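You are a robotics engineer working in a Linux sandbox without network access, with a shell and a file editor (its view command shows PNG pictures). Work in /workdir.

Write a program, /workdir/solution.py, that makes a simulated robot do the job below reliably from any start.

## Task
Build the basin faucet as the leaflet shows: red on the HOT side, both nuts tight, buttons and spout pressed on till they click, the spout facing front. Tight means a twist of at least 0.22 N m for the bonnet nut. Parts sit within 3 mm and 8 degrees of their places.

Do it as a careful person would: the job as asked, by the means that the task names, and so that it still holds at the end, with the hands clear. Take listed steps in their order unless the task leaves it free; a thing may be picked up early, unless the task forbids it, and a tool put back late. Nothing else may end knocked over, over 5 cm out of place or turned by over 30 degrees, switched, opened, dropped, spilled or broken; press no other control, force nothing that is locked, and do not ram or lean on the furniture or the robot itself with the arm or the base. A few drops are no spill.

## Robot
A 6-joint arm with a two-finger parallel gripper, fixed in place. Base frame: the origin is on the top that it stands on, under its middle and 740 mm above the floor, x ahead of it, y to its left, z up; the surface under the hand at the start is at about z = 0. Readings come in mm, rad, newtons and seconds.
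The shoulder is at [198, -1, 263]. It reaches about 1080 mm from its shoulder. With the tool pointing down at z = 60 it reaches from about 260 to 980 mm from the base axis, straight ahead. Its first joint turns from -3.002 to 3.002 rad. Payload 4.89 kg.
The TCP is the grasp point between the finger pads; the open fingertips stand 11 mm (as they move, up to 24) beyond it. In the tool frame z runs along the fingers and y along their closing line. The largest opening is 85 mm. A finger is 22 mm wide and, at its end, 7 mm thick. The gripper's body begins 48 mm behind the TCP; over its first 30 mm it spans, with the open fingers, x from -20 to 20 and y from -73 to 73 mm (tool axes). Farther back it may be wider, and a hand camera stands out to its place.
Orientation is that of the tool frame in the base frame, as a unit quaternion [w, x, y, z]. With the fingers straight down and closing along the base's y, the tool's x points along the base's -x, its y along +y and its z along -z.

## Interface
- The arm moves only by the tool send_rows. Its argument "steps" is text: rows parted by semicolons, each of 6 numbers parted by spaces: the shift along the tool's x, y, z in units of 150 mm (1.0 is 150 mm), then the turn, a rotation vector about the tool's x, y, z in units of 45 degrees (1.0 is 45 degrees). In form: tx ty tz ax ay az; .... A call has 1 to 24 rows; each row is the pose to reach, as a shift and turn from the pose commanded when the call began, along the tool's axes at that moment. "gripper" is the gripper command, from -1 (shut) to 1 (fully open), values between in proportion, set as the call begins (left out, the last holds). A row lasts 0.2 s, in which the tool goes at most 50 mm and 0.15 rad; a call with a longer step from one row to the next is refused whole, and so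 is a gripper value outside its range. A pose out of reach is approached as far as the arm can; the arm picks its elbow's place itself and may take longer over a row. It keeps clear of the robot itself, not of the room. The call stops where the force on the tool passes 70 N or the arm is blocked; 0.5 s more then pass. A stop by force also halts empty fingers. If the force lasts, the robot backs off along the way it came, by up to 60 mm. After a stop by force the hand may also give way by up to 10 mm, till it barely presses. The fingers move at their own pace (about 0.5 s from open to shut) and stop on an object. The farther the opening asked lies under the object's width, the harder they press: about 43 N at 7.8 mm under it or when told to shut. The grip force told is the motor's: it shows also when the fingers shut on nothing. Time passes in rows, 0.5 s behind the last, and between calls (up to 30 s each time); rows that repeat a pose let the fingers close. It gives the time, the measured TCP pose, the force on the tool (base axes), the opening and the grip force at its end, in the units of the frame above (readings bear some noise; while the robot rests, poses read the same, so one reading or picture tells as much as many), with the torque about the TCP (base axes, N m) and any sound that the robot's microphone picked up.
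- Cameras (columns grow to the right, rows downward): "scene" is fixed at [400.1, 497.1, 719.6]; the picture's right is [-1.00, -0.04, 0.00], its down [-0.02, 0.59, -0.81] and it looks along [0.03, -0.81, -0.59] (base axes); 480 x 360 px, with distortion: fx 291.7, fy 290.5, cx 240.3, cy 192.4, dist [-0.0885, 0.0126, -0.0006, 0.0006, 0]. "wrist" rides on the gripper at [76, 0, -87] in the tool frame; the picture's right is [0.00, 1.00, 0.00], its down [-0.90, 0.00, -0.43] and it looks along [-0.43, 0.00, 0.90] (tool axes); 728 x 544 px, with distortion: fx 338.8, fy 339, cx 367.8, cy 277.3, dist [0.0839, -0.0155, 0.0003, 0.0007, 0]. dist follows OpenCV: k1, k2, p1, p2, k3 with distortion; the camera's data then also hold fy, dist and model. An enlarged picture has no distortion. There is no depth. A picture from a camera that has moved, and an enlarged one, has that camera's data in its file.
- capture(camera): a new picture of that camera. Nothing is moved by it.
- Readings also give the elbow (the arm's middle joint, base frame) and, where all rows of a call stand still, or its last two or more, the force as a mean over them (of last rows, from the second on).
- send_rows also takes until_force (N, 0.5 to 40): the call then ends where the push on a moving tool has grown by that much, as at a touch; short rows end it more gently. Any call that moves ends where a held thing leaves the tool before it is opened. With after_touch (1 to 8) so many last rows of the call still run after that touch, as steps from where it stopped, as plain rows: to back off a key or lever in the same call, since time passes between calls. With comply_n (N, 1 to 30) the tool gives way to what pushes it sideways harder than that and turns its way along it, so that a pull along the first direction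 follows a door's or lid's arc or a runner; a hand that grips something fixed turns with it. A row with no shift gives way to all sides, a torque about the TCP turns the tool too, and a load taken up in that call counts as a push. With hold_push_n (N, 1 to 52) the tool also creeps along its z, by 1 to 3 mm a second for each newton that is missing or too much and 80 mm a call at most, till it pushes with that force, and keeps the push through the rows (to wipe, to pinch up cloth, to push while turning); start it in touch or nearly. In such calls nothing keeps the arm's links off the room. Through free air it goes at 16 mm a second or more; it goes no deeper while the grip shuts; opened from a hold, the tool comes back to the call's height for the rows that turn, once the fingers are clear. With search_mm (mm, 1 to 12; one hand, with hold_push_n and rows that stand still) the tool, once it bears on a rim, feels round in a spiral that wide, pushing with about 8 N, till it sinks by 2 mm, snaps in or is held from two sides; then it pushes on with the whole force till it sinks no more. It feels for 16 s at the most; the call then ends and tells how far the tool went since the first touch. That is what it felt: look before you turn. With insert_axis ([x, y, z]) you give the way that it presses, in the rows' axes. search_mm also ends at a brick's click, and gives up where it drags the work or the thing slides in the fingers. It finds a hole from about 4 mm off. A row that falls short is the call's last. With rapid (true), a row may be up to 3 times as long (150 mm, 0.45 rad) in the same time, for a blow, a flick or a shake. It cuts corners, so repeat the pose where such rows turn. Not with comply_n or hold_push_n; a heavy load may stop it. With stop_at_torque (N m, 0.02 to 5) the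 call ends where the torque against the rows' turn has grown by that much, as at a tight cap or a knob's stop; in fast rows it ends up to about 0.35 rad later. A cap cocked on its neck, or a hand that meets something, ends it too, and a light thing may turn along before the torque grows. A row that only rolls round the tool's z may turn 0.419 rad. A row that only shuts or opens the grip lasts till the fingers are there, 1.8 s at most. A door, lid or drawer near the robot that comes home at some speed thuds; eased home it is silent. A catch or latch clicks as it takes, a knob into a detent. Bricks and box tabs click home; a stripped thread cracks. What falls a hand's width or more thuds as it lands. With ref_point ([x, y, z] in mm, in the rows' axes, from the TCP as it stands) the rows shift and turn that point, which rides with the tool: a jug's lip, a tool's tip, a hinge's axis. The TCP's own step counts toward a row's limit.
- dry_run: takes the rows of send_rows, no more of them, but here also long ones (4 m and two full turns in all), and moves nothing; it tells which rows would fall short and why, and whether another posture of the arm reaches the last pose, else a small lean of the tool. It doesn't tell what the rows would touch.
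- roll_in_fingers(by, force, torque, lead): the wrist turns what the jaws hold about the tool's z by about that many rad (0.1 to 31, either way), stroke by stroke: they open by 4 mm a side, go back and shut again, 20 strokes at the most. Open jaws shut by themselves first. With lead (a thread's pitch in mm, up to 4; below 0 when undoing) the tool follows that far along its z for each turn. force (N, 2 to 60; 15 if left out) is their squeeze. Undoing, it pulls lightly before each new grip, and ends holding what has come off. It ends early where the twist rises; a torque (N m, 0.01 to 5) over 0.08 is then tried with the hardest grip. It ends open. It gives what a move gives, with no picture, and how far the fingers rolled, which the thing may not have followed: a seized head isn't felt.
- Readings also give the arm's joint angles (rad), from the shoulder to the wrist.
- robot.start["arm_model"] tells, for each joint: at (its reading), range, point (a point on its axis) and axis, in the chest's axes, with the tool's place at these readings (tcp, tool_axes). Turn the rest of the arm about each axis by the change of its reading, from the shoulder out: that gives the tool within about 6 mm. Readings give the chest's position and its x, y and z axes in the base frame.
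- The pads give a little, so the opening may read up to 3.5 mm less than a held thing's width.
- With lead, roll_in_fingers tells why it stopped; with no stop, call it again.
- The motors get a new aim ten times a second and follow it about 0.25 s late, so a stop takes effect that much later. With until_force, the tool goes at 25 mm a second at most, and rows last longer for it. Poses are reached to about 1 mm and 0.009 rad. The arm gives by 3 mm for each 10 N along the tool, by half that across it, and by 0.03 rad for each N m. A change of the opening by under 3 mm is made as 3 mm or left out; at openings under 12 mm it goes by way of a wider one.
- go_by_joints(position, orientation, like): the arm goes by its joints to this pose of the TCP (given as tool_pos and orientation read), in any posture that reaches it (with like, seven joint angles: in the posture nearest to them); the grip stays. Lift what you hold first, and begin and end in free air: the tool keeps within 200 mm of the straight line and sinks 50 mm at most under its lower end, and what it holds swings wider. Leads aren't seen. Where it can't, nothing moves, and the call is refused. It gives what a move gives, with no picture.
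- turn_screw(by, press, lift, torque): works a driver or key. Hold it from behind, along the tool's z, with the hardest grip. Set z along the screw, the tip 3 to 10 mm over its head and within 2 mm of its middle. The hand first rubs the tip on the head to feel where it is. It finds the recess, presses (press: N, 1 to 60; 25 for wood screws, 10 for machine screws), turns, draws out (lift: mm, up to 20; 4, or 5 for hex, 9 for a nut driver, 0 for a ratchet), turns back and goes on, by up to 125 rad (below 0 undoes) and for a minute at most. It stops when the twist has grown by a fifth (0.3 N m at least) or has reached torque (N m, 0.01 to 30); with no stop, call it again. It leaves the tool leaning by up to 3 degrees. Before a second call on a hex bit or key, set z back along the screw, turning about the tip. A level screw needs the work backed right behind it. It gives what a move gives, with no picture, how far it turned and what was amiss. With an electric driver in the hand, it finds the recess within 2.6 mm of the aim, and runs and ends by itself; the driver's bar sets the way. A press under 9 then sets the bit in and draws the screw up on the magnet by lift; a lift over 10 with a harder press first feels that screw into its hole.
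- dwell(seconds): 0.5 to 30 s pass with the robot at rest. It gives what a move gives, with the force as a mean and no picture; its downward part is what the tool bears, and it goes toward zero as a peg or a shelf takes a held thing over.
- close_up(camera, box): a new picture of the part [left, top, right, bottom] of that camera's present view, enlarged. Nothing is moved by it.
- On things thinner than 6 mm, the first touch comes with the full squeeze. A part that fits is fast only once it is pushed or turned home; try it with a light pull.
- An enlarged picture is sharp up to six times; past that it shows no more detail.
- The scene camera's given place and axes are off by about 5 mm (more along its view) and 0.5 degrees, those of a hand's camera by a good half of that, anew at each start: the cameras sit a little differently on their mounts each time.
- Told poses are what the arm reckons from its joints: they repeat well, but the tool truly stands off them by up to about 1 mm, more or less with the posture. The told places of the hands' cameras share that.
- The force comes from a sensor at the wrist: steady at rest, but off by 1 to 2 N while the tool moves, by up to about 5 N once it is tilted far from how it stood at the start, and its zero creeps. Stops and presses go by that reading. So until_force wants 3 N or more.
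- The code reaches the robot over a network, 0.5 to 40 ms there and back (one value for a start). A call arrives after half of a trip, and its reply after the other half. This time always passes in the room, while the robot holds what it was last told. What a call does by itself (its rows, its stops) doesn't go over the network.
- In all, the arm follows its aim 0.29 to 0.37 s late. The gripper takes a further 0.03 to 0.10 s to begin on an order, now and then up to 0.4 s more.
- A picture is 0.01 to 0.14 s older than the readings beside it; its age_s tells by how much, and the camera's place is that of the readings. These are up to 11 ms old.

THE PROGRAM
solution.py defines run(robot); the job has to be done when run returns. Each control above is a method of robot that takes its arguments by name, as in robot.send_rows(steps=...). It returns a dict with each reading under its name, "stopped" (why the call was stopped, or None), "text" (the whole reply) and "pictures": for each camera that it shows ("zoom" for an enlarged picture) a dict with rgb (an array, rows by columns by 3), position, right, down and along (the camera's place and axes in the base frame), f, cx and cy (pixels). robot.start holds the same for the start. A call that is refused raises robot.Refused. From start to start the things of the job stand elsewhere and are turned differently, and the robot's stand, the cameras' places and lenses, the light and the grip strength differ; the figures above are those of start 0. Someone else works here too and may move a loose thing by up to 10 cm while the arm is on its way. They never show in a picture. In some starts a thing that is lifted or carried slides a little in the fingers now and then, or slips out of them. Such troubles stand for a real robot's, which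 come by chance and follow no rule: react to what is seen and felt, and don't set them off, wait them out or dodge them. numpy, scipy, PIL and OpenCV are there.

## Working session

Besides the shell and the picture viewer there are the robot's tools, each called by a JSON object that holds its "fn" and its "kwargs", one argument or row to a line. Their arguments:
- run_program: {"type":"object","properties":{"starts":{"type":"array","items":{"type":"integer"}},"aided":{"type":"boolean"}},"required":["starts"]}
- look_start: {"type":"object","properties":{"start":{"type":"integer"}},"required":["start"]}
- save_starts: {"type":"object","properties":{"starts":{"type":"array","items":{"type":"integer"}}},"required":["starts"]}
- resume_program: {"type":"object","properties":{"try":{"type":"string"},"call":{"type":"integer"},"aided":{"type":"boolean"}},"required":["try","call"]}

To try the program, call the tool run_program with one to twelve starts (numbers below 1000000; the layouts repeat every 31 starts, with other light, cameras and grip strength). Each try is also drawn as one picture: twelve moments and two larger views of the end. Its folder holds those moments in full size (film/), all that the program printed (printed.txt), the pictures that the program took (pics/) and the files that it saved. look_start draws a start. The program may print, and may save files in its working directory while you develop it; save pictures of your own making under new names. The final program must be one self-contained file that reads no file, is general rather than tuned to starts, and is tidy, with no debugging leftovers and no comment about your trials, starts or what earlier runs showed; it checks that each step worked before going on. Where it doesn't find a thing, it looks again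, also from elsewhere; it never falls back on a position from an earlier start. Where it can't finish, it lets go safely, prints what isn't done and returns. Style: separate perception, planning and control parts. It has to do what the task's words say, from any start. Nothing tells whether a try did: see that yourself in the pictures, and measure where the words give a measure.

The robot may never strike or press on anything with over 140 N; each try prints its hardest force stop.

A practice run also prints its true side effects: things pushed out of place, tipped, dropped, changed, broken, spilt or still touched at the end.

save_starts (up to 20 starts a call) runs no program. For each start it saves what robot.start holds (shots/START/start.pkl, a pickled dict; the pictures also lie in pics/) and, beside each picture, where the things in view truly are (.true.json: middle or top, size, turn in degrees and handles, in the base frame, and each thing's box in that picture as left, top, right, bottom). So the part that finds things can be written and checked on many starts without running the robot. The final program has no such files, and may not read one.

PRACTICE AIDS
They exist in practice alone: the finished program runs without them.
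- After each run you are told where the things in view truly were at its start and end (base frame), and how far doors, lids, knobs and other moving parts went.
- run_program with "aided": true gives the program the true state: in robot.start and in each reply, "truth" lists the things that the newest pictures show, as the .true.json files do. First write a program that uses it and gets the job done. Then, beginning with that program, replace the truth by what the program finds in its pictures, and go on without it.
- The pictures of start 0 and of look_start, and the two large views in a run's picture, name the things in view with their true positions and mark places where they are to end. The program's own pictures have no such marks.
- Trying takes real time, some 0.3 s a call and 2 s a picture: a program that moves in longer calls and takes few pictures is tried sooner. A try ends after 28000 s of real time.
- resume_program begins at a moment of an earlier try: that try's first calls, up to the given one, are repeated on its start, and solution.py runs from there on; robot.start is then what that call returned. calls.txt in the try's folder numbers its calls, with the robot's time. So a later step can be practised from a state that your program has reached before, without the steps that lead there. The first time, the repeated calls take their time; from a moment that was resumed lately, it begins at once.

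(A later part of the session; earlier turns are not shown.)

View /workdir/v/a.png

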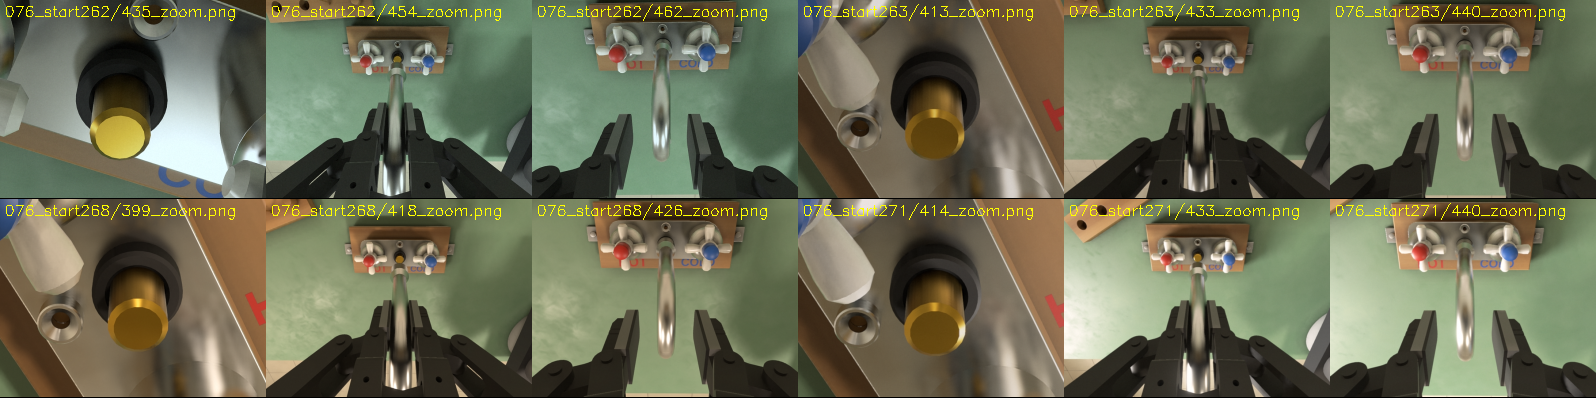

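View /workdir/v/b.png

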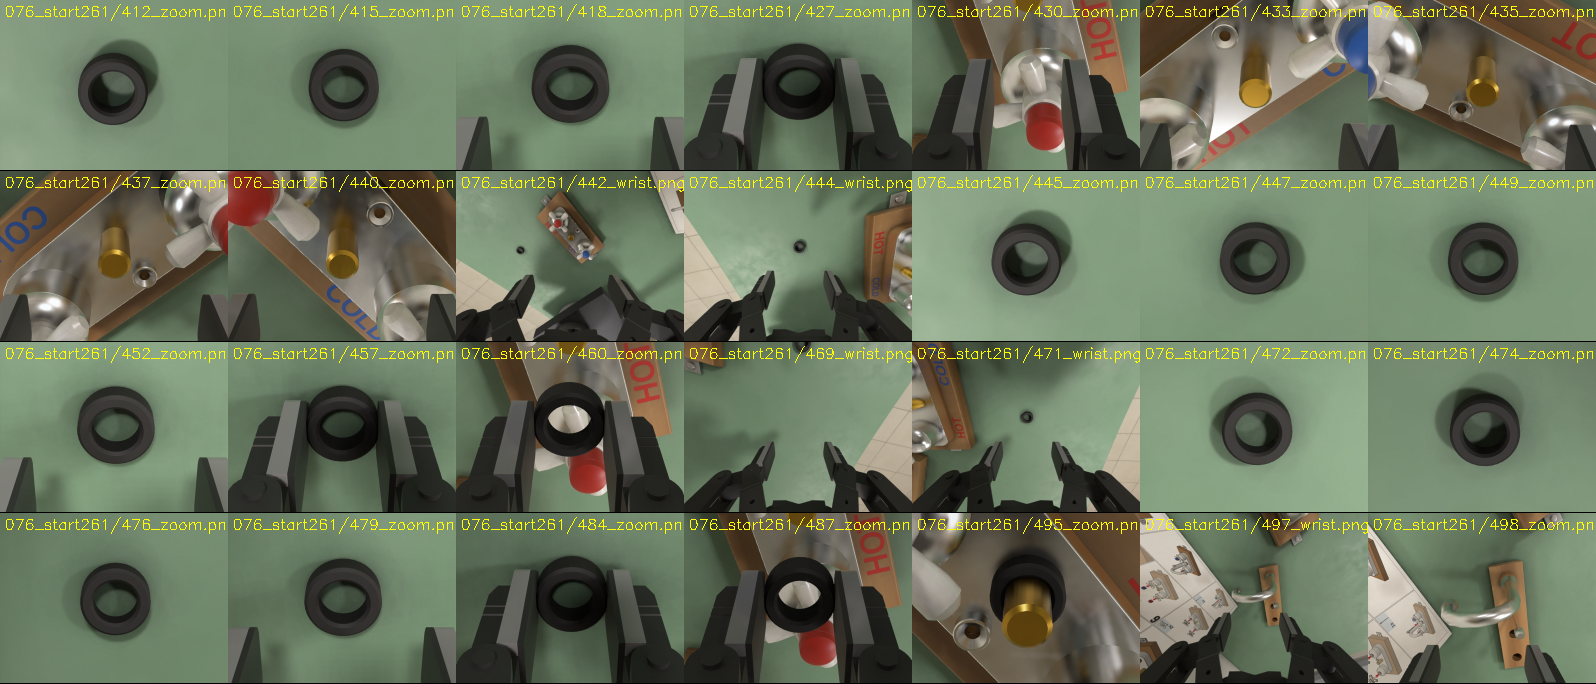

